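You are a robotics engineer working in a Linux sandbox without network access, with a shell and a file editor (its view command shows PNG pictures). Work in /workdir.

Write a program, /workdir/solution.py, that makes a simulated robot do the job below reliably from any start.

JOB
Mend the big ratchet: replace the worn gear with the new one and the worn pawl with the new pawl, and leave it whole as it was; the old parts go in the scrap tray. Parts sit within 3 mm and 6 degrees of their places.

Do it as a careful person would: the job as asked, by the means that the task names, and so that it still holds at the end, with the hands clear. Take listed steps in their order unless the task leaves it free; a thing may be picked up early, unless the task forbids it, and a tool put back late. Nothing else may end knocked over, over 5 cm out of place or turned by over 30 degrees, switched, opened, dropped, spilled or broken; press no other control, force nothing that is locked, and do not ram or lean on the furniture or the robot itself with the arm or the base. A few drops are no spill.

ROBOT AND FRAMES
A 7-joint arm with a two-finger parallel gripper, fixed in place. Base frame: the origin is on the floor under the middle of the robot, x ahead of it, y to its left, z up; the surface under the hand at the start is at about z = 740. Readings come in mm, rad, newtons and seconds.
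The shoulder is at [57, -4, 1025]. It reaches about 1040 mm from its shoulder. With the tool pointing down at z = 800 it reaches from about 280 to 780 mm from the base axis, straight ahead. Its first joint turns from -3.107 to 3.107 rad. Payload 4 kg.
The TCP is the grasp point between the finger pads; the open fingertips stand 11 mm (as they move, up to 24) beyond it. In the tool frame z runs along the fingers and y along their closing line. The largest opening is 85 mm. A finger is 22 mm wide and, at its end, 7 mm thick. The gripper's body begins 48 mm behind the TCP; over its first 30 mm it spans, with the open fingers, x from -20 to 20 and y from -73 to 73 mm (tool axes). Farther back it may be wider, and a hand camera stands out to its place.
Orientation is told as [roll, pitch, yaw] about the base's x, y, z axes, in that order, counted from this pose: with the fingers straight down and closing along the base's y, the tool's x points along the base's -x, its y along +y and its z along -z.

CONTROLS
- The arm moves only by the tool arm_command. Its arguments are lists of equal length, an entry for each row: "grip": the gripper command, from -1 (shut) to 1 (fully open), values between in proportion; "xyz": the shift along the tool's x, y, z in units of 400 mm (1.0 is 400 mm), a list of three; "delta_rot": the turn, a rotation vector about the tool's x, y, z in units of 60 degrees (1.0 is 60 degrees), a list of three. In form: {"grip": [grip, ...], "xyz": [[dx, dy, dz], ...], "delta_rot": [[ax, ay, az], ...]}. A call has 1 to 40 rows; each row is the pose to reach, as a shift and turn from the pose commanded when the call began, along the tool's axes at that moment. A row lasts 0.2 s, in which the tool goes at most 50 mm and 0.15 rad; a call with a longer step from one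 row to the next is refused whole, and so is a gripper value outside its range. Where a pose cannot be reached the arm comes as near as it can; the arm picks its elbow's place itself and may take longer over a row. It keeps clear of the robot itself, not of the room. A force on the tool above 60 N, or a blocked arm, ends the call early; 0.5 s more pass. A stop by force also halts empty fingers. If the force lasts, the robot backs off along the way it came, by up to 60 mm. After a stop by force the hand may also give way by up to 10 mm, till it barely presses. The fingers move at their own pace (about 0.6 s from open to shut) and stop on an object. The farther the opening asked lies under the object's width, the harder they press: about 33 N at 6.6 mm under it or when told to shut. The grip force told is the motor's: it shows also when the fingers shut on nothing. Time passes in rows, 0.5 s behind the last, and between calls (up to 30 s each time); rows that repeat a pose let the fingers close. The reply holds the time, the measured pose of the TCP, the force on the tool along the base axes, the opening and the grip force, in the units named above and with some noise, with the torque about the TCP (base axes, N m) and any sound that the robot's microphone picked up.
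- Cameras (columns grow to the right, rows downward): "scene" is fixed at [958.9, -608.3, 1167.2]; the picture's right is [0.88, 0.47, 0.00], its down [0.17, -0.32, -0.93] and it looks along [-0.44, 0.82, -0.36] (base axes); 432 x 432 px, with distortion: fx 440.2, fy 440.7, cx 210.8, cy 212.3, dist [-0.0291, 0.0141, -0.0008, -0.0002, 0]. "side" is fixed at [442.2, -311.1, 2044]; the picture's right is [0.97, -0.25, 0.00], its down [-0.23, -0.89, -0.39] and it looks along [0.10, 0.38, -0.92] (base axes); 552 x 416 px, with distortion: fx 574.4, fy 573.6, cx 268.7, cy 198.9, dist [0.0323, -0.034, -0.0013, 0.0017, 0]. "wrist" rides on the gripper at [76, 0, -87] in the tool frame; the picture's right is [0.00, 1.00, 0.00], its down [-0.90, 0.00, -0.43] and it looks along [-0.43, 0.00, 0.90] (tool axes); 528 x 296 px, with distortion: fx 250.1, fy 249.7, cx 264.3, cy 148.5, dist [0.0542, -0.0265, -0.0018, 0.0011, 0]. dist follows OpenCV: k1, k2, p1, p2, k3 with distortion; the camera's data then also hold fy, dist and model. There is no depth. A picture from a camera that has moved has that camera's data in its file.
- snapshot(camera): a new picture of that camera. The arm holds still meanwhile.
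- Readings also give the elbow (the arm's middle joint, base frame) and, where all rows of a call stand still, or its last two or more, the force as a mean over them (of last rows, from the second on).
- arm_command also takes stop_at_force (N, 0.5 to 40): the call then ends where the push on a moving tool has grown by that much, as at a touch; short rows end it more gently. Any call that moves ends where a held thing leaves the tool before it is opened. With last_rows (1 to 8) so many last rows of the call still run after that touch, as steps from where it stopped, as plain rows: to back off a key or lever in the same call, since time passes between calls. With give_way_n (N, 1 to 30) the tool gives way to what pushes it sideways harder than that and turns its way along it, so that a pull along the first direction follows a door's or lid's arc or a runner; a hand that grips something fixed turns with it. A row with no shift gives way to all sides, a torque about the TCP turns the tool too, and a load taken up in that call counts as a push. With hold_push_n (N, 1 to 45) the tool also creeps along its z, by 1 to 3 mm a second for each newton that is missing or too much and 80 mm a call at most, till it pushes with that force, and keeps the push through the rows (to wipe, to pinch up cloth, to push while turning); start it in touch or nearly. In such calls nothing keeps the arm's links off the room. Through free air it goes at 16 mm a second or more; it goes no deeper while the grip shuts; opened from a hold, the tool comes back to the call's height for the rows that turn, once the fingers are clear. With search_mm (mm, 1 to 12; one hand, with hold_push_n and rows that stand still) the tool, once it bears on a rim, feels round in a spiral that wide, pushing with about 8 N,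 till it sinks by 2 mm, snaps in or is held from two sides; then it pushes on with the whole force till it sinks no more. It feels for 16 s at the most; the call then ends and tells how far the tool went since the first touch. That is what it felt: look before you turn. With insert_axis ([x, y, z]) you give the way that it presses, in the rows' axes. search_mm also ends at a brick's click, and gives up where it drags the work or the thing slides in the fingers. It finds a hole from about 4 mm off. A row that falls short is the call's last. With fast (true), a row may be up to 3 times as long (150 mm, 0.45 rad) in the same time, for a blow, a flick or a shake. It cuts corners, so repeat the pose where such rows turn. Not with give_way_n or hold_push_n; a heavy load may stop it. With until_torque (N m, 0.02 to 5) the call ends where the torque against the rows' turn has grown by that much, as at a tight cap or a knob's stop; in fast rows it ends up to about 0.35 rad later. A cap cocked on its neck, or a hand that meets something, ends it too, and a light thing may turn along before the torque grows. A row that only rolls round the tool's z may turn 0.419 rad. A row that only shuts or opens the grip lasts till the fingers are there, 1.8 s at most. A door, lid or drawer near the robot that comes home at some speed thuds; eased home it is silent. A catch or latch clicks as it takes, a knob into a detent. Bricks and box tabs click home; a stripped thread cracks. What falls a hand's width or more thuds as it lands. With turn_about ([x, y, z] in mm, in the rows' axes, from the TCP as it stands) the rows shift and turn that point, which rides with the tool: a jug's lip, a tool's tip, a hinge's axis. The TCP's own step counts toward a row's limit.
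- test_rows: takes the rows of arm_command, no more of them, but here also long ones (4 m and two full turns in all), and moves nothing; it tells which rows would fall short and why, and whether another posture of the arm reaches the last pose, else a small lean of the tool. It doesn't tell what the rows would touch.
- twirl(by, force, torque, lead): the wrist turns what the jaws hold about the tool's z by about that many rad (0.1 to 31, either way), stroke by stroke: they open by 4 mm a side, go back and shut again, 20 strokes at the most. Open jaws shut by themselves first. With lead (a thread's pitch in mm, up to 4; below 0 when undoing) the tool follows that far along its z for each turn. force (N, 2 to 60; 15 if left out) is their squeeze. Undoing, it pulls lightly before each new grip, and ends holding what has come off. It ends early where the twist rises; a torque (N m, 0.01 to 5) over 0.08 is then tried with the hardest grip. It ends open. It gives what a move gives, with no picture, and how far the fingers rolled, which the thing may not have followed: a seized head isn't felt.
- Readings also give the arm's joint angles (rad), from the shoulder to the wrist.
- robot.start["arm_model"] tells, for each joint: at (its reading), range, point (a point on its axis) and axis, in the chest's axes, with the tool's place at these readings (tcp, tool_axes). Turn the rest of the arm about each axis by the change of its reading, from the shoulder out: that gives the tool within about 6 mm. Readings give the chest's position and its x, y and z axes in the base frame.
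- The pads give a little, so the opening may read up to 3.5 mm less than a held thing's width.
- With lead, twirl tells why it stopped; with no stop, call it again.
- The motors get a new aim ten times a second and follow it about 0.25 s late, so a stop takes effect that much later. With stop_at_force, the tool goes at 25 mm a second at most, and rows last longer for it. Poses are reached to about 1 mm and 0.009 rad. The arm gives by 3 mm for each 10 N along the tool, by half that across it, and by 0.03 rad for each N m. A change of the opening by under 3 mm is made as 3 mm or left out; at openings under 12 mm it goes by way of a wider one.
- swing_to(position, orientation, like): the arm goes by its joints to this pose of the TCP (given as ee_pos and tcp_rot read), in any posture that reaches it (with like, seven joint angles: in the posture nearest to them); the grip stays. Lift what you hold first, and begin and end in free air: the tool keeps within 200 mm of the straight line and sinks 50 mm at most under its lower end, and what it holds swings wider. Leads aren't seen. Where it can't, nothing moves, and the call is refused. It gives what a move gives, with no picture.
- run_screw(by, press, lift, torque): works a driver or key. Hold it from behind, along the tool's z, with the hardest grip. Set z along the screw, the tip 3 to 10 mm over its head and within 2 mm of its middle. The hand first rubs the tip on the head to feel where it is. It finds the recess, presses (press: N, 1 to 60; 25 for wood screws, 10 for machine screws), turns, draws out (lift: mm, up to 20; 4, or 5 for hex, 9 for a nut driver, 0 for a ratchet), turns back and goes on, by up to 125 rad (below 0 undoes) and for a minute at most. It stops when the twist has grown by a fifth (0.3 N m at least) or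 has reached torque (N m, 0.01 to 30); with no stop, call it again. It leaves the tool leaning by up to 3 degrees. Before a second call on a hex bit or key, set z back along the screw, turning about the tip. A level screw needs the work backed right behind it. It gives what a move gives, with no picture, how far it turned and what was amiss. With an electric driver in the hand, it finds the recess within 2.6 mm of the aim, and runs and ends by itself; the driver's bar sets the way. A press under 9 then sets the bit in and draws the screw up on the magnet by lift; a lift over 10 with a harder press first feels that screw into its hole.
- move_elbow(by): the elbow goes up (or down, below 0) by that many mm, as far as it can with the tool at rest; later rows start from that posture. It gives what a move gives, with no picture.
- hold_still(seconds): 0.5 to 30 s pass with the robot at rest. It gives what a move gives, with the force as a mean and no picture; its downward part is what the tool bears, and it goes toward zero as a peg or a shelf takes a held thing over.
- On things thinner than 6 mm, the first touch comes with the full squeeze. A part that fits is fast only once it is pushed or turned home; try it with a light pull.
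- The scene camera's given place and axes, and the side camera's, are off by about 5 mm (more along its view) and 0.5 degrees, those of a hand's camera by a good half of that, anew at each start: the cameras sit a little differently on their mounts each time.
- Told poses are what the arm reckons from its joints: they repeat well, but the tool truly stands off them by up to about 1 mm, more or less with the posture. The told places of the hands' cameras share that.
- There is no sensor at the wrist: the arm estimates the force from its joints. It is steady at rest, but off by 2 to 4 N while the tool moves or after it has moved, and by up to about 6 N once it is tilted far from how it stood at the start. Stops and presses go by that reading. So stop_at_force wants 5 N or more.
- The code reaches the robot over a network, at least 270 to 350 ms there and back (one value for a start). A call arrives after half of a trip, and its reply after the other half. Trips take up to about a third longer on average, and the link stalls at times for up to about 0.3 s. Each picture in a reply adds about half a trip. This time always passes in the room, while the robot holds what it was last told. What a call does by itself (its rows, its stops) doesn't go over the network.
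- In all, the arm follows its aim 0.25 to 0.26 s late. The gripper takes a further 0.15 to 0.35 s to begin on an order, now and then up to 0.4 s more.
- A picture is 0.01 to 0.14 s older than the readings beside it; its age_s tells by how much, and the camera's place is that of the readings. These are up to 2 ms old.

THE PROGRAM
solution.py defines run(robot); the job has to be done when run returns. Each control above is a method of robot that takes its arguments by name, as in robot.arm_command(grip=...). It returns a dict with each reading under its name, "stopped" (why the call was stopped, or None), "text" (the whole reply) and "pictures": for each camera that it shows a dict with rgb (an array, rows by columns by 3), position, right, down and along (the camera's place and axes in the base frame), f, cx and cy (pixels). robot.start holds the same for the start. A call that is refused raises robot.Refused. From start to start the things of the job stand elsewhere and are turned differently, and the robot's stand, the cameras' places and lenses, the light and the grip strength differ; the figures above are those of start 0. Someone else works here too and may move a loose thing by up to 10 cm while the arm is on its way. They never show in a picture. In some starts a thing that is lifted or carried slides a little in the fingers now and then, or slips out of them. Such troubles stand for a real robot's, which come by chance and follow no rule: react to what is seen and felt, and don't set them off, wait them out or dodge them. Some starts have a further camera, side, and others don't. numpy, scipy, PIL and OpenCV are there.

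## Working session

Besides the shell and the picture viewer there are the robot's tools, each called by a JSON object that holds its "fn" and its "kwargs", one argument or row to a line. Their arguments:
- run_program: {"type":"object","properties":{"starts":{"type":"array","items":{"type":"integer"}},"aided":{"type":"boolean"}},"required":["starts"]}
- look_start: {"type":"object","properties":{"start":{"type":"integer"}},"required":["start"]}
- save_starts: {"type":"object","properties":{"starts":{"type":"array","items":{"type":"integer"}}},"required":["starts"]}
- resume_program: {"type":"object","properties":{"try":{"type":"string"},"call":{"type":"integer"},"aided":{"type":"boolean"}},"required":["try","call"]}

Start 0 reads:
time_s: 0.0
ee_pos: [418.9, 108.2, 1054.8]
tcp_rot: [-0.005, -0.004, 0.0]
force: [0.0, 0.0, 0.0]
wrist_torque: [0.0, 0.0, 0.0]
opening: 85.1
finger_force: 0.0
joint angles: [-0.604, 0.415, -1.286, 1.623, 0.41, 1.41, 2.414]
elbow: [190.1, -100.8, 1412.1]
chest position: [0.1, -0.1, 1025.0]
chest axes: [[1.0, 0.0, 0.0], [0.0, 1.0, 0.0], [0.0, 0.0, 1.0]]
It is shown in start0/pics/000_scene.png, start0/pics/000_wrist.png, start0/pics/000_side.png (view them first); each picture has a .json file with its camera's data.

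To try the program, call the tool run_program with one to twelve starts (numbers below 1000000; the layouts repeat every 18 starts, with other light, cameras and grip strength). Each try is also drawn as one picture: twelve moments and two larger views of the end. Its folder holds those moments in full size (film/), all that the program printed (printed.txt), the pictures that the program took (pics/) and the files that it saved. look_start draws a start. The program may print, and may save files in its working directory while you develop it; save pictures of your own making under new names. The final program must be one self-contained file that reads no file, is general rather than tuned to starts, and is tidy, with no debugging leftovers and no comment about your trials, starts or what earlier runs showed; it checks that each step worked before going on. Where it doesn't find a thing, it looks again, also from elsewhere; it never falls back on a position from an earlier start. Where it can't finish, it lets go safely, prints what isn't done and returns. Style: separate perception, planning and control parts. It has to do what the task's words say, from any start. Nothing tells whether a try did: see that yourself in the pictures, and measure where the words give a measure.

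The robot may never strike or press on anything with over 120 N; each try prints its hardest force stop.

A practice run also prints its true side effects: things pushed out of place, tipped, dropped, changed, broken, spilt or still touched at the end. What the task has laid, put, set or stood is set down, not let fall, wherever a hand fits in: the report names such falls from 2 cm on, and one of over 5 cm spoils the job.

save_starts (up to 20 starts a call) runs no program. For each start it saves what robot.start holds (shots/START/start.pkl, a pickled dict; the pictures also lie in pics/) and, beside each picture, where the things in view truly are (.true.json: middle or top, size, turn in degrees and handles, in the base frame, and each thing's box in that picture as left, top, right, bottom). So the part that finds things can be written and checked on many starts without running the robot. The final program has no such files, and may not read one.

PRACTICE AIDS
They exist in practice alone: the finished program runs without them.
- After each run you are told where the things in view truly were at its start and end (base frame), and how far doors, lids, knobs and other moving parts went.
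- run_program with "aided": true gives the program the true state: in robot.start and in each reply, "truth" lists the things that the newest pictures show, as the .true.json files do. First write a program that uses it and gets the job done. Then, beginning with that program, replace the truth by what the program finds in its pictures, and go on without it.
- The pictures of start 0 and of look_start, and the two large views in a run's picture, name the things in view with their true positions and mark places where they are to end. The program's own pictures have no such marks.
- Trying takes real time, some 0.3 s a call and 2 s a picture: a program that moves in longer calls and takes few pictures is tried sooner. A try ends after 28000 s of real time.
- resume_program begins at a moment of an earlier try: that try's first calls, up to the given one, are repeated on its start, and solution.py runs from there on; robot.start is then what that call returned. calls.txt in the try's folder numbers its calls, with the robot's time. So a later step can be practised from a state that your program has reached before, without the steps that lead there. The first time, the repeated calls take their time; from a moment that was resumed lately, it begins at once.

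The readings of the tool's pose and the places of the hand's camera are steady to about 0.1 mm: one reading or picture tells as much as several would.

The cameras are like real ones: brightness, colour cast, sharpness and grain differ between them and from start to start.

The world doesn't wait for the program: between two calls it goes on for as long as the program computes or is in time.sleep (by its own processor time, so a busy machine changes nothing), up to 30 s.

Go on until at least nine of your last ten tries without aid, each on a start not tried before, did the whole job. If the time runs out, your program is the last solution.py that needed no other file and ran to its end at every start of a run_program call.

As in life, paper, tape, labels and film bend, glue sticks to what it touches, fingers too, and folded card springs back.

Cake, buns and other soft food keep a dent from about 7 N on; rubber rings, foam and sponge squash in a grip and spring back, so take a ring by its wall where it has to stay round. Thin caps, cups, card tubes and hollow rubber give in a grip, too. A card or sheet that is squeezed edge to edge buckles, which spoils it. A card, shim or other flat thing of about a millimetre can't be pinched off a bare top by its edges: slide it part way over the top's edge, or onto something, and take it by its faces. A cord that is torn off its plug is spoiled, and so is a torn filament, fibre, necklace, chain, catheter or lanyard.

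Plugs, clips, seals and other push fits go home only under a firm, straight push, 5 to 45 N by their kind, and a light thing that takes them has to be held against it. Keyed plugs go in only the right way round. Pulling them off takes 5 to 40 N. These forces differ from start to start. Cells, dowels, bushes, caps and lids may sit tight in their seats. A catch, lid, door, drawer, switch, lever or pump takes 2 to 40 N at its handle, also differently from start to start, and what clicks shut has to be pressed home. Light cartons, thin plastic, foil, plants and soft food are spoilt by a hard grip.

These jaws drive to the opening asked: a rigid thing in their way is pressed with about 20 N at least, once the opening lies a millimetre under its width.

```bash
cd /workdir; ls -laR . | head -50; cat start0/pics/*.json; nproc; free -g; python3 -c "import numpy, scipy, cv2, PIL; print(numpy.__version__, scipy.__version__, cv2.__version__, PIL.__version__)"; python3 --version
```

```text
.:
total 16
drwxr-xr-x  4 agent agent 4096 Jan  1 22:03 .
drwxr-xr-x 22 root  root  4096 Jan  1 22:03 ..
drwxr-xr-x  2 agent agent 4096 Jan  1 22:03 pics
drwxr-xr-x  3 agent agent 4096 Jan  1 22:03 start0

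./pics:
total 8
drwxr-xr-x 2 agent agent 4096 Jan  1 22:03 .
drwxr-xr-x 4 agent agent 4096 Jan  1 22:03 ..

./start0:
total 12
drwxr-xr-x 3 agent agent 4096 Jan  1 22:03 .
drwxr-xr-x 4 agent agent 4096 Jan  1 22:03 ..
drwxr-xr-x 2 agent agent 4096 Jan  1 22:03 pics

./start0/pics:
total 756
drwxr-xr-x 2 agent agent   4096 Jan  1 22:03 .
drwxr-xr-x 3 agent agent   4096 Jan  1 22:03 ..
-rw-r--r-- 1 agent agent    272 Jan  1  1970 000_scene.json
-rw-r--r-- 1 agent agent 240901 Jan  1  1970 000_scene.png
-rw-r--r-- 1 agent agent    274 Jan  1  1970 000_side.json
-rw-r--r-- 1 agent agent 309582 Jan  1  1970 000_side.png
-rw-r--r-- 1 agent agent    274 Jan  1  1970 000_wrist.json
-rw-r--r-- 1 agent agent 199188 Jan  1  1970 000_wrist.png
{"position": [958.9, -608.3, 1167.2], "right": [0.8831, 0.4692, 0.0], "down": [0.1689, -0.318, -0.9329], "along": [-0.4377, 0.8239, -0.36], "f": 440.2, "cx": 210.8, "cy": 212.3, "fy": 440.7, "dist": [-0.0291, 0.0141, -0.0008, -0.0002, 0], "model": "radial", "age_s": 0.11}{"position": [442.2, -311.1, 2044.0], "right": [0.9676, -0.2525, 0.0], "down": [-0.2323, -0.8901, -0.3922], "along": [0.099, 0.3795, -0.9199], "f": 574.4, "cx": 268.7, "cy": 198.9, "fy": 573.6, "dist": [0.0323, -0.034, -0.0013, 0.0017, 0], "model": "radial", "age_s": 0.087}{"position": [342.5, 108.7, 1142.7], "right": [-0.0002, 1.0, -0.0057], "down": [0.9007, 0.0027, 0.4345], "along": [0.4346, -0.0051, -0.9006], "f": 250.1, "cx": 264.3, "cy": 148.5, "fy": 249.7, "dist": [0.0542, -0.0265, -0.0018, 0.0011, 0], "model": "radial", "age_s": 0.046}2
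               total        used        free      shared  buff/cache   available
Mem:               3           0           3           0           0           3
Swap:              0           0           0
2.3.5 1.16.1 4.12.0 12.3.0
Python 3.13.15
```

View /workdir/start0/pics/000_scene.png

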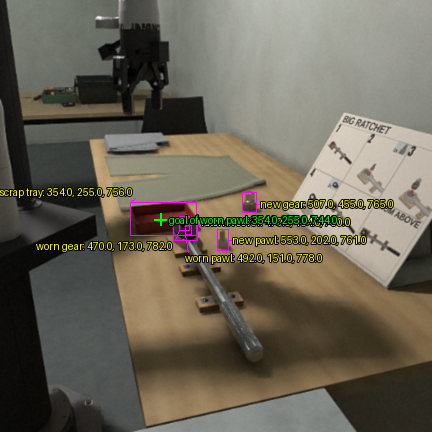

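View /workdir/start0/pics/000_wrist.png

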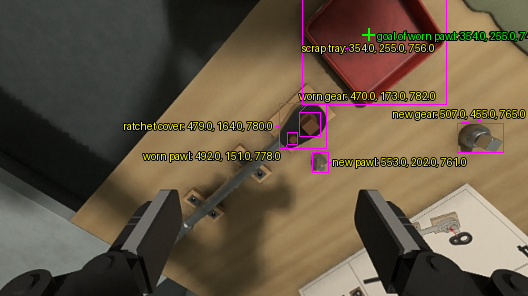

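View /workdir/start0/pics/000_side.png

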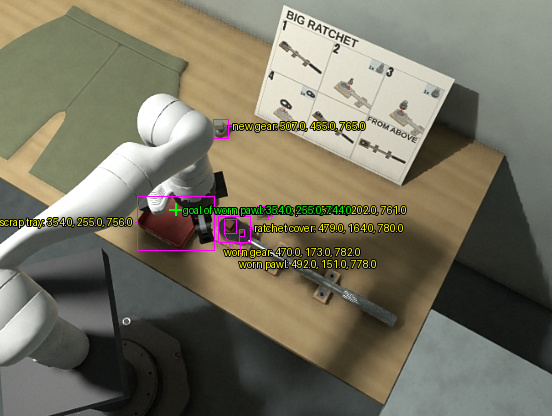

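{"fn": "save_starts", "kwargs": {
  "starts": [0,1,2,3,4,5,6,7,8,9,10,11,12,13,14,15,16,17]
}}

```text
shots/0: start.pkl, pics/000_scene.true.json, pics/000_wrist.true.json, pics/000_side.true.json
shots/1: start.pkl, pics/000_scene.true.json, pics/000_wrist.true.json, pics/000_side.true.json
shots/2: start.pkl, pics/000_scene.true.json, pics/000_wrist.true.json, pics/000_side.true.json
shots/3: start.pkl, pics/000_scene.true.json, pics/000_wrist.true.json, pics/000_side.true.json
shots/4: start.pkl, pics/000_scene.true.json, pics/000_wrist.true.json, pics/000_side.true.json
shots/5: start.pkl, pics/000_scene.true.json, pics/000_wrist.true.json, pics/000_side.true.json
shots/6: start.pkl, pics/000_scene.true.json, pics/000_wrist.true.json, pics/000_side.true.json
shots/7: start.pkl, pics/000_scene.true.json, pics/000_wrist.true.json, pics/000_side.true.json
shots/8: start.pkl, pics/000_scene.true.json, pics/000_wrist.true.json, pics/000_side.true.json
shots/9: start.pkl, pics/000_scene.true.json, pics/000_wrist.true.json, pics/000_side.true.json
shots/10: start.pkl, pics/000_scene.true.json, pics/000_wrist.true.json, pics/000_side.true.json
shots/11: start.pkl, pics/000_scene.true.json, pics/000_wrist.true.json, pics/000_side.true.json
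shots/12: start.pkl, pics/000_scene.true.json, pics/000_wrist.true.json, pics/000_side.true.json
shots/13: start.pkl, pics/000_scene.true.json, pics/000_wrist.true.json, pics/000_side.true.json
shots/14: start.pkl, pics/000_scene.true.json, pics/000_wrist.true.json, pics/000_side.true.json
shots/15: start.pkl, pics/000_scene.true.json, pics/000_wrist.true.json, pics/000_side.true.json
shots/16: start.pkl, pics/000_scene.true.json, pics/000_wrist.true.json, pics/000_side.true.json
shots/17: start.pkl, pics/000_scene.true.json, pics/000_wrist.true.json, pics/000_side.true.json
```

```bash
cd /workdir; ls -R shots/0; for f in shots/0/pics/*.true.json; do echo $f; cat $f; echo; done; python3 -c "
import pickle
d=pickle.load(open('shots/0/start.pkl','rb'))
for k,v in d.items():
    if k=='pictures':
        for c,p in v.items(): print(c,{a:(b if a!='rgb' else b.shape) for a,b in p.items()})
    else: print(k,repr(v))
"
```

```text
shots/0:
pics
start.pkl

shots/0/pics:
000_scene.json
000_scene.png
000_scene.true.json
000_side.json
000_side.png
000_side.true.json
000_wrist.json
000_wrist.png
000_wrist.true.json
shots/0/pics/000_scene.true.json
{"time_s": 0.0, "things": [{"name": "new pawl", "centre": [553.0, 202.0, 761.0], "size": [21.0, 24.0, 43.0], "yaw": -145.0, "tilt": 0, "foot_top_z": [740.0, 783.0], "box": [217, 229, 228, 250]}, {"name": "new gear", "centre": [507.0, 455.0, 765.0], "size": [38.0, 38.0, 50.0], "yaw": -103.0, "tilt": 0, "foot_top_z": [740.0, 790.0], "box": [242, 192, 256, 212]}, {"name": "ratchet cover", "centre": [479.0, 164.0, 780.0], "size": [81.0, 55.0, 8.0], "yaw": -45.0, "tilt": 0, "foot_top_z": [776.0, 784.0], "box": [173, 223, 197, 240]}, {"name": "worn gear", "centre": [470.0, 173.0, 782.0], "size": [38.0, 38.0, 50.0], "yaw": -45.0, "tilt": 0, "foot_top_z":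 [757.0, 807.0], "box": [179, 216, 189, 230]}, {"name": "worn pawl", "centre": [492.0, 151.0, 778.0], "size": [21.0, 24.0, 43.0], "yaw": -45.0, "tilt": 0, "foot_top_z": [757.0, 800.0], "box": [185, 225, 191, 234]}, {"name": "scrap tray", "top": [354.0, 255.0, 744.0], "size": [119.0, 144.0], "yaw": -45.0}, {"name": "scrap tray", "centre": [354.0, 255.0, 756.0], "size": [125.0, 150.0, 32.0], "yaw": -45.0, "tilt": 0, "foot_top_z": [740.0, 772.0], "box": [130, 202, 196, 235]}]}
shots/0/pics/000_side.true.json
{"time_s": 0.0, "things": [{"name": "new pawl", "centre": [553.0, 202.0, 761.0], "size": [21.0, 24.0, 43.0], "yaw": -145.0, "tilt": 0, "foot_top_z": [740.0, 783.0], "box": [257, 206, 268, 219]}, {"name": "new gear", "centre": [507.0, 455.0, 765.0], "size": [38.0, 38.0, 50.0], "yaw": -103.0, "tilt": 0, "foot_top_z": [740.0, 790.0], "box": [213, 119, 228, 138]}, {"name": "ratchet cover", "centre": [479.0, 164.0, 780.0], "size": [81.0, 55.0, 8.0], "yaw": -45.0, "tilt": 0, "foot_top_z": [776.0, 784.0], "box": [218, 216, 250, 242]}, {"name": "worn gear", "centre": [470.0, 173.0, 782.0], "size": [38.0, 38.0, 50.0], "yaw": -45.0, "tilt": 0, "foot_top_z": [757.0, 807.0], "box": [224, 219, 236, 233]}, {"name": "worn pawl", "centre": [492.0, 151.0, 778.0], "size": [21.0, 24.0, 43.0], "yaw": -45.0, "tilt": 0, "foot_top_z": [757.0, 800.0], "box": [239, 229, 244, 236]}, {"name": "scrap tray", "top": [354.0, 255.0, 744.0], "size": [119.0, 144.0], "yaw": -45.0}, {"name": "scrap tray", "centre": [354.0, 255.0, 756.0], "size": [125.0, 150.0, 32.0], "yaw": -45.0, "tilt": 0, "foot_top_z": [740.0, 772.0], "box": [137, 196, 214, 250]}]}
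shots/0/pics/000_wrist.true.json
{"time_s": 0.0, "things": [{"name": "new pawl", "centre": [553.0, 202.0, 761.0], "size": [21.0, 24.0, 43.0], "yaw": -145.0, "tilt": 0, "foot_top_z": [740.0, 783.0], "box": [312, 152, 328, 172]}, {"name": "new gear", "centre": [507.0, 455.0, 765.0], "size": [38.0, 38.0, 50.0], "yaw": -103.0, "tilt": 0, "foot_top_z": [740.0, 790.0], "box": [457, 123, 503, 152]}, {"name": "ratchet cover", "centre": [479.0, 164.0, 780.0], "size": [81.0, 55.0, 8.0], "yaw": -45.0, "tilt": 0, "foot_top_z": [776.0, 784.0], "box": [279, 103, 326, 148]}, {"name": "worn gear", "centre": [470.0, 173.0, 782.0], "size": [38.0, 38.0, 50.0], "yaw": -45.0, "tilt": 0, "foot_top_z": [757.0, 807.0], "box": [299, 112, 320, 136]}, {"name": "worn pawl", "centre": [492.0, 151.0, 778.0], "size": [21.0, 24.0, 43.0], "yaw": -45.0, "tilt": 0, "foot_top_z": [757.0, 800.0], "box": [287, 132, 297, 144]}, {"name": "scrap tray", "top": [354.0, 255.0, 744.0], "size": [119.0, 144.0], "yaw": -45.0}, {"name": "scrap tray", "centre": [354.0, 255.0, 756.0], "size": [125.0, 150.0, 32.0], "yaw": -45.0, "tilt": 0, "foot_top_z": [740.0, 772.0], "box": [302, -3, 446, 104]}]}
stopped None
text 'time_s: 0.0\nee_pos: [418.9, 108.2, 1054.8]\ntcp_rot: [-0.005, -0.004, 0.0]\nforce: [0.0, 0.0, 0.0]\nwrist_torque: [0.0, 0.0, 0.0]\nopening: 85.1\nfinger_force: 0.0\njoint angles: [-0.604, 0.415, -1.286, 1.623, 0.41, 1.41, 2.414]\nelbow: [190.1, -100.8, 1412.1]\nchest position: [0.1, -0.1, 1025.0]\nchest axes: [[1.0, 0.0, 0.0], [0.0, 1.0, 0.0], [0.0, 0.0, 1.0]]'
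time_s 0.0
ee_pos [418.9, 108.2, 1054.8]
tcp_rot [-0.005, -0.004, 0.0]
force [0.0, 0.0, 0.0]
wrist_torque [0.0, 0.0, 0.0]
opening 85.1
finger_force 0.0
joint angles [-0.604, 0.415, -1.286, 1.623, 0.41, 1.41, 2.414]
elbow [190.1, -100.8, 1412.1]
chest position [0.1, -0.1, 1025.0]
chest axes [[1.0, 0.0, 0.0], [0.0, 1.0, 0.0], [0.0, 0.0, 1.0]]
scene {'position': array([ 958.9, -608.3, 1167.2]), 'right': array([0.8831, 0.4692, 0.    ]), 'down': array([ 0.1689, -0.318 , -0.9329]), 'along': array([-0.4377,  0.8239, -0.36  ]), 'f': 440.2, 'cx': 210.8, 'cy': 212.3, 'fy': 440.7, 'dist': array([-0.0291,  0.0141, -0.0008, -0.0002,  0.    ]), 'model': 'radial', 'age_s': 0.11, 'rgb': (432, 432, 3)}
wrist {'position': array([ 342.5,  108.7, 1142.7]), 'right': array([-2.0e-04,  1.0e+00, -5.7e-03]), 'down': array([0.9007, 0.0027, 0.4345]), 'along': array([ 0.4346, -0.0051, -0.9006]), 'f': 250.1, 'cx': 264.3, 'cy': 148.5, 'fy': 249.7, 'dist': array([ 0.0542, -0.0265, -0.0018,  0.0011,  0.    ]), 'model': 'radial', 'age_s': 0.046, 'rgb': (296, 528, 3)}
side {'position': array([ 442.2, -311.1, 2044. ]), 'right': array([ 0.9676, -0.2525,  0.    ]), 'down': array([-0.2323, -0.8901, -0.3922]), 'along': array([ 0.099 ,  0.3795, -0.9199]), 'f': 574.4, 'cx': 268.7, 'cy': 198.9, 'fy': 573.6, 'dist': array([ 0.0323, -0.034 , -0.0013,  0.0017,  0.    ]), 'model': 'radial', 'age_s': 0.087, 'rgb': (416, 552, 3)}
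arm_model {'at': [-0.60319, 0.41556, -1.28683, 1.62263, 0.4098, 1.40953, 2.41396], 'range': [[-3.05433, 3.05433], [-2.19911, 2.19911], [-3.05433, 3.05433], [0.03491, 2.53073], [-3.05433, 3.05433], [-2.04204, 2.04204], [-3.05433, 3.05433]], 'point': [[60.0, 0.0, -128.4], [56.9, -4.4, 0.0], [123.3, -57.9, 192.5], [189.6, -101.4, 387.4], [339.7, 40.0, 356.5], [417.7, 109.6, 339.5], [418.3, 109.0, 172.0]], 'axis': [[0.0, 0.0, 1.0], [0.5672, 0.8236, 0.0], [-0.3325, 0.229, -0.9149], [-0.5643, 0.7289, 0.3876], [-0.7374, -0.6561, 0.1603], [-0.6655, 0.7464, -0.0061], [-0.0043, 0.0044, 1.0]], 'slides': [False, False, False, False, False, False, False], 'tcp': [418.9, 108.4, 30.0], 'tool_axes': [[-1.0, -0.0006, -0.0043], [-0.0005, 1.0, -0.0044], [0.0043, -0.0044, -1.0]]}
```

```bash
cd /workdir; cat > tab.py <<'E'
import json,pickle,glob
for s in range(18):
    d=pickle.load(open(f'shots/{s}/start.pkl','rb'))
    th={}
    for f in glob.glob(f'shots/{s}/pics/*.true.json'):
        for t in json.load(open(f))['things']:
            if 'centre' in t: th[t['name']]=t
    print(s,d['ee_pos'],d['tcp_rot'],d['joint angles'],d['chest position'],list(d['pictures']))
    for n,t in th.items(): print('    ',n,t['centre'],t['size'],t['yaw'],t['foot_top_z'])
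E
python3 tab.py
python3 - <<'E'
import pickle,numpy as np,cv2
for cam,nc in (('wrist',3),('scene',5),('side',4)):
    ims=[]
    for s in range(18):
        d=pickle.load(open(f'/workdir/shots/{s}/start.pkl','rb'))
        im=d['pictures'][cam]['rgb'].copy(); cv2.putText(im,str(s),(5,20),0,0.7,(255,255,0),2); ims.append(im)
    print(cam,set(i.shape for i in ims))
    H=max(i.shape[0] for i in ims);W=max(i.shape[1] for i in ims)
    while len(ims)%nc: ims.append(np.zeros_like(ims[0]))
    ims=[np.pad(i,((0,H-i.shape[0]),(0,W-i.shape[1]),(0,0))) for i in ims]
    M=np.vstack([np.hstack(ims[i:i+nc]) for i in range(0,len(ims),nc)])
    cv2.imwrite(f'/workdir/m_{cam}.png',M[...,::-1])
E
```

```text
0 [418.9, 108.2, 1054.8] [-0.005, -0.004, 0.0] [-0.604, 0.415, -1.286, 1.623, 0.41, 1.41, 2.414] [0.1, -0.1, 1025.0] ['scene', 'wrist', 'side']
     new pawl [553.0, 202.0, 761.0] [21.0, 24.0, 43.0] -145.0 [740.0, 783.0]
     new gear [507.0, 455.0, 765.0] [38.0, 38.0, 50.0] -103.0 [740.0, 790.0]
     ratchet cover [479.0, 164.0, 780.0] [81.0, 55.0, 8.0] -45.0 [776.0, 784.0]
     worn gear [470.0, 173.0, 782.0] [38.0, 38.0, 50.0] -45.0 [757.0, 807.0]
     worn pawl [492.0, 151.0, 778.0] [21.0, 24.0, 43.0] -45.0 [757.0, 800.0]
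     scrap tray [354.0, 255.0, 756.0] [125.0, 150.0, 32.0] -45.0 [740.0, 772.0]
1 [460.1, 289.1, 1055.8] [0.0, 0.0, 0.002] [0.553, 0.45, -0.115, 1.246, 0.051, 1.447, 2.48] [0.1, -0.1, 1025.0] ['scene', 'wrist', 'side']
     new pawl [663.0, 401.0, 761.0] [21.0, 24.0, 43.0] 106.0 [740.0, 783.0]
     new gear [520.0, 497.0, 765.0] [38.0, 38.0, 50.0] 90.0 [740.0, 790.0]
     ratchet cover [550.0, 306.0, 780.0] [81.0, 55.0, 8.0] -45.0 [776.0, 784.0]
     worn gear [541.0, 315.0, 782.0] [38.0, 38.0, 50.0] -45.0 [757.0, 807.0]
     worn pawl [563.0, 292.0, 778.0] [21.0, 24.0, 43.0] -45.0 [757.0, 800.0]
     scrap tray [424.0, 396.0, 756.0] [125.0, 150.0, 32.0] -45.0 [740.0, 772.0]
2 [420.6, 186.4, 1071.9] [0.0, 0.0, 0.0] [0.04, 0.281, -0.583, 1.496, 0.155, 1.412, 2.513] [-0.1, -0.0, 1024.9] ['scene', 'wrist', 'side']
     new pawl [644.0, 110.0, 761.0] [21.0, 24.0, 43.0] -137.0 [740.0, 783.0]
     new gear [537.0, 338.0, 765.0] [38.0, 38.0, 50.0] -67.0 [740.0, 790.0]
     ratchet cover [479.0, 164.0, 780.0] [81.0, 55.0, 8.0] -45.0 [776.0, 784.0]
     worn gear [470.0, 173.0, 782.0] [38.0, 38.0, 50.0] -45.0 [757.0, 807.0]
     worn pawl [492.0, 151.0, 778.0] [21.0, 24.0, 43.0] -45.0 [757.0, 800.0]
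     scrap tray [354.0, 255.0, 756.0] [125.0, 150.0, 32.0] -45.0 [740.0, 772.0]
3 [523.8, 144.4, 1077.7] [-0.002, 0.002, 0.002] [-0.136, 0.532, -0.796, 1.196, 0.372, 1.557, 2.553] [-0.1, -0.1, 1024.8] ['scene', 'wrist', 'side']
     new pawl [477.0, 544.0, 761.0] [21.0, 24.0, 43.0] -9.0 [740.0, 783.0]
     new gear [462.0, 362.0, 765.0] [38.0, 38.0, 50.0] -22.0 [740.0, 790.0]
     ratchet cover [409.0, 306.0, 780.0] [81.0, 55.0, 8.0] -45.0 [776.0, 784.0]
     worn gear [399.0, 315.0, 782.0] [38.0, 38.0, 50.0] -45.0 [757.0, 807.0]
     worn pawl [422.0, 292.0, 778.0] [21.0, 24.0, 43.0] -45.0 [757.0, 800.0]
4 [397.2, 144.7, 994.8] [0.0, 0.0, 0.0] [-0.23, 0.288, -0.803, 1.792, 0.225, 1.155, 2.498] [-0.2, 0.1, 1024.7] ['scene', 'wrist', 'side']
     new pawl [568.0, 140.0, 761.0] [21.0, 24.0, 43.0] -44.0 [740.0, 783.0]
     new gear [563.0, 293.0, 765.0] [38.0, 38.0, 50.0] -146.0 [740.0, 790.0]
     ratchet cover [479.0, 164.0, 780.0] [81.0, 55.0, 8.0] -45.0 [776.0, 784.0]
     worn gear [470.0, 173.0, 782.0] [38.0, 38.0, 50.0] -45.0 [757.0, 807.0]
     worn pawl [492.0, 151.0, 778.0] [21.0, 24.0, 43.0] -45.0 [757.0, 800.0]
     scrap tray [354.0, 255.0, 756.0] [125.0, 150.0, 32.0] -45.0 [740.0, 772.0]
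5 [340.6, 308.7, 1047.4] [0.0, 0.0, 0.0] [0.812, 0.269, -0.023, 1.539, 0.005, 1.333, 2.307] [0.1, -0.0, 1024.8] ['scene', 'wrist', 'side']
     new pawl [517.0, 359.0, 761.0] [21.0, 24.0, 43.0] -1.0 [740.0, 783.0]
     new gear [554.0, 286.0, 765.0] [38.0, 38.0, 50.0] 33.0 [740.0, 790.0]
     ratchet cover [409.0, 306.0, 780.0] [81.0, 55.0, 8.0] -45.0 [776.0, 784.0]
     worn gear [399.0, 315.0, 782.0] [38.0, 38.0, 50.0] -45.0 [757.0, 807.0]
     worn pawl [422.0, 292.0, 778.0] [21.0, 24.0, 43.0] -45.0 [757.0, 800.0]
     scrap tray [283.0, 396.0, 756.0] [125.0, 150.0, 32.0] -45.0 [740.0, 772.0]
     leaflet [560.0, 556.0, 873.0] [420.0, 193.0, 265.0] -34.0 [740.0, 1005.0]
6 [448.3, 103.1, 1096.5] [0.0, 0.0, 0.002] [-0.527, 0.433, -1.211, 1.428, 0.405, 1.552, 2.484] [0.0, 0.2, 1024.7] ['scene', 'wrist', 'side']
     new pawl [640.0, 280.0, 761.0] [21.0, 24.0, 43.0] -113.0 [740.0, 783.0]
     new gear [452.0, 508.0, 765.0] [38.0, 38.0, 50.0] -96.0 [740.0, 790.0]
     ratchet cover [479.0, 306.0, 780.0] [81.0, 55.0, 8.0] -45.0 [776.0, 784.0]
     worn gear [470.0, 315.0, 782.0] [38.0, 38.0, 50.0] -45.0 [757.0, 807.0]
     worn pawl [492.0, 292.0, 778.0] [21.0, 24.0, 43.0] -45.0 [757.0, 800.0]
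7 [291.1, 355.9, 1085.4] [0.0, 0.0, 0.002] [1.018, 0.269, 0.033, 1.415, -0.009, 1.457, 2.159] [0.0, 0.1, 1024.9] ['scene', 'wrist', 'side']
     new pawl [612.0, 208.0, 761.0] [21.0, 24.0, 43.0] -178.0 [740.0, 783.0]
     new gear [542.0, 338.0, 765.0] [38.0, 38.0, 50.0] 149.0 [740.0, 790.0]
     ratchet cover [479.0, 235.0, 780.0] [81.0, 55.0, 8.0] -45.0 [776.0, 784.0]
     worn gear [470.0, 244.0, 782.0] [38.0, 38.0, 50.0] -45.0 [757.0, 807.0]
     worn pawl [492.0, 222.0, 778.0] [21.0, 24.0, 43.0] -45.0 [757.0, 800.0]
     scrap tray [353.0, 325.0, 756.0] [125.0, 150.0, 32.0] -45.0 [740.0, 772.0]
8 [509.9, -53.3, 1003.0] [0.0, 0.0, 0.0] [0.396, 0.443, 0.778, 1.545, -0.319, 1.286, -2.717] [-0.1, 0.0, 1025.0] ['scene', 'wrist', 'side']
     new pawl [478.0, 412.0, 761.0] [21.0, 24.0, 43.0] -76.0 [740.0, 783.0]
     new gear [341.0, 213.0, 765.0] [38.0, 38.0, 50.0] 43.0 [740.0, 790.0]
     ratchet cover [373.0, 270.0, 780.0] [81.0, 55.0, 8.0] -45.0 [776.0, 784.0]
     worn gear [364.0, 279.0, 782.0] [38.0, 38.0, 50.0] -45.0 [757.0, 807.0]
     worn pawl [386.0, 257.0, 778.0] [21.0, 24.0, 43.0] -45.0 [757.0, 800.0]
9 [359.7, 281.7, 1080.4] [0.0, 0.0, -0.002] [0.651, 0.244, -0.133, 1.468, 0.033, 1.431, 2.356] [-0.3, -0.1, 1024.8] ['scene', 'wrist', 'side']
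     new pawl [362.0, 291.0, 761.0] [21.0, 24.0, 43.0] 75.0 [740.0, 783.0]
     new gear [343.0, 162.0, 765.0] [38.0, 38.0, 50.0] -123.0 [740.0, 790.0]
     ratchet cover [409.0, 235.0, 780.0] [81.0, 55.0, 8.0] -45.0 [776.0, 784.0]
     worn gear [400.0, 244.0, 782.0] [38.0, 38.0, 50.0] -45.0 [757.0, 807.0]
     worn pawl [422.0, 222.0, 778.0] [21.0, 24.0, 43.0] -45.0 [757.0, 800.0]
     scrap tray [445.0, 380.0, 756.0] [125.0, 150.0, 32.0] -122.0 [740.0, 772.0]
10 [233.9, 396.1, 988.9] [0.002, -0.002, 0.001] [1.059, 0.349, -0.131, 1.623, 0.051, 1.169, 1.941] [-0.2, -0.1, 1025.0] ['scene', 'wrist', 'side']
     new pawl [414.0, 377.0, 761.0] [21.0, 24.0, 43.0] -177.0 [740.0, 783.0]
     new gear [520.0, 405.0, 765.0] [38.0, 38.0, 50.0] 80.0 [740.0, 790.0]
     ratchet cover [373.0, 270.0, 780.0] [81.0, 55.0, 8.0] -45.0 [776.0, 784.0]
     worn gear [364.0, 279.0, 782.0] [38.0, 38.0, 50.0] -45.0 [757.0, 807.0]
     worn pawl [386.0, 257.0, 778.0] [21.0, 24.0, 43.0] -45.0 [757.0, 800.0]
     scrap tray [247.0, 361.0, 756.0] [125.0, 150.0, 32.0] -45.0 [740.0, 772.0]
11 [364.2, 316.3, 1021.2] [0.002, -0.002, 0.0] [0.764, 0.335, -0.052, 1.532, 0.017, 1.274, 2.323] [-0.1, 0.0, 1024.7] ['scene', 'wrist', 'side']
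     new pawl [218.0, 498.0, 761.0] [21.0, 24.0, 43.0] 36.0 [740.0, 783.0]
     new gear [358.0, 551.0, 765.0] [38.0, 38.0, 50.0] -16.0 [740.0, 790.0]
     ratchet cover [273.0, 405.0, 780.0] [81.0, 55.0, 8.0] 0.0 [776.0, 784.0]
     worn gear [260.0, 405.0, 782.0] [38.0, 38.0, 50.0] 0.0 [757.0, 807.0]
     worn pawl [292.0, 405.0, 778.0] [21.0, 24.0, 43.0] 0.0 [757.0, 800.0]
     scrap tray [120.0, 380.0, 756.0] [125.0, 150.0, 32.0] 0.0 [740.0, 772.0]
12 [233.4, 396.2, 1085.0] [0.0, 0.0, 0.0] [1.196, 0.288, 0.056, 1.391, -0.016, 1.463, 2.002] [-0.1, 0.0, 1024.9] ['scene', 'wrist', 'side']
     new pawl [473.0, 317.0, 761.0] [21.0, 24.0, 43.0] -16.0 [740.0, 783.0]
     new gear [478.0, 412.0, 765.0] [38.0, 38.0, 50.0] -122.0 [740.0, 790.0]
     ratchet cover [409.0, 235.0, 780.0] [81.0, 55.0, 8.0] -45.0 [776.0, 784.0]
     worn gear [399.0, 244.0, 782.0] [38.0, 38.0, 50.0] -45.0 [757.0, 807.0]
     worn pawl [422.0, 222.0, 778.0] [21.0, 24.0, 43.0] -45.0 [757.0, 800.0]
     scrap tray [283.0, 325.0, 756.0] [125.0, 150.0, 32.0] -45.0 [740.0, 772.0]
13 [148.0, 345.8, 1088.5] [0.0, 0.0, 0.0] [1.307, 0.11, -0.01, 1.606, 0.002, 1.428, 1.822] [-0.1, -0.2, 1024.7] ['scene', 'wrist', 'side']
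     new pawl [602.0, 347.0, 761.0] [21.0, 24.0, 43.0] -49.0 [740.0, 783.0]
     new gear [445.0, 489.0, 765.0] [38.0, 38.0, 50.0] -61.0 [740.0, 790.0]
     ratchet cover [515.0, 270.0, 780.0] [81.0, 55.0, 8.0] -45.0 [776.0, 784.0]
     worn gear [506.0, 279.0, 782.0] [38.0, 38.0, 50.0] -45.0 [757.0, 807.0]
     worn pawl [528.0, 257.0, 778.0] [21.0, 24.0, 43.0] -45.0 [757.0, 800.0]
     scrap tray [389.0, 361.0, 756.0] [125.0, 150.0, 32.0] -45.0 [740.0, 772.0]
14 [453.3, 73.2, 1038.5] [-0.002, 0.0, 0.0] [-0.579, 0.44, -1.124, 1.588, 0.403, 1.372, 2.553] [-0.0, 0.0, 1024.8] ['scene', 'wrist', 'side']
     new pawl [540.0, 327.0, 761.0] [21.0, 24.0, 43.0] -16.0 [740.0, 783.0]
     new gear [493.0, 382.0, 765.0] [38.0, 38.0, 50.0] 125.0 [740.0, 790.0]
     ratchet cover [479.0, 235.0, 780.0] [81.0, 55.0, 8.0] -45.0 [776.0, 784.0]
     worn gear [470.0, 244.0, 782.0] [38.0, 38.0, 50.0] -45.0 [757.0, 807.0]
     worn pawl [492.0, 222.0, 778.0] [21.0, 24.0, 43.0] -45.0 [757.0, 800.0]
     scrap tray [353.0, 325.0, 756.0] [125.0, 150.0, 32.0] -45.0 [740.0, 772.0]
15 [396.5, 233.4, 1098.6] [0.0, 0.0, 0.002] [0.213, 0.272, -0.531, 1.41, 0.136, 1.496, 2.405] [0.1, -0.0, 1024.6] ['scene', 'wrist', 'side']
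     new pawl [660.0, 315.0, 761.0] [21.0, 24.0, 43.0] -19.0 [740.0, 783.0]
     new gear [597.0, 415.0, 765.0] [38.0, 38.0, 50.0] -72.0 [740.0, 790.0]
     ratchet cover [515.0, 270.0, 780.0] [81.0, 55.0, 8.0] -45.0 [776.0, 784.0]
     worn gear [506.0, 279.0, 782.0] [38.0, 38.0, 50.0] -45.0 [757.0, 807.0]
     worn pawl [528.0, 257.0, 778.0] [21.0, 24.0, 43.0] -45.0 [757.0, 800.0]
     scrap tray [389.0, 361.0, 756.0] [125.0, 150.0, 32.0] -45.0 [740.0, 772.0]
16 [450.6, 91.6, 1077.7] [0.0, 0.0, 0.0] [-0.548, 0.426, -1.169, 1.484, 0.391, 1.491, 2.52] [0.1, 0.0, 1024.7] ['scene', 'wrist', 'side']
     new pawl [640.0, 226.0, 761.0] [21.0, 24.0, 43.0] -131.0 [740.0, 783.0]
     new gear [507.0, 455.0, 765.0] [38.0, 38.0, 50.0] -126.0 [740.0, 790.0]
     ratchet cover [550.0, 235.0, 780.0] [81.0, 55.0, 8.0] -45.0 [776.0, 784.0]
     worn gear [541.0, 244.0, 782.0] [38.0, 38.0, 50.0] -45.0 [757.0, 807.0]
     worn pawl [563.0, 222.0, 778.0] [21.0, 24.0, 43.0] -45.0 [757.0, 800.0]
     scrap tray [424.0, 325.0, 756.0] [125.0, 150.0, 32.0] -45.0 [740.0, 772.0]
17 [253.2, 383.9, 1066.7] [0.0, 0.0, 0.0] [1.065, 0.29, -0.051, 1.447, 0.014, 1.405, 2.026] [-0.1, -0.0, 1024.9] ['scene', 'wrist', 'side']
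     new pawl [707.0, 336.0, 761.0] [21.0, 24.0, 43.0] 76.0 [740.0, 783.0]
     new gear [651.0, 313.0, 765.0] [38.0, 38.0, 50.0] 49.0 [740.0, 790.0]
     ratchet cover [515.0, 270.0, 780.0] [81.0, 55.0, 8.0] -45.0 [776.0, 784.0]
     worn gear [506.0, 279.0, 782.0] [38.0, 38.0, 50.0] -45.0 [757.0, 807.0]
     worn pawl [528.0, 257.0, 778.0] [21.0, 24.0, 43.0] -45.0 [757.0, 800.0]
     scrap tray [389.0, 361.0, 756.0] [125.0, 150.0, 32.0] -45.0 [740.0, 772.0]
wrist {(296, 528, 3)}
scene {(432, 432, 3)}
side {(416, 552, 3)}
```

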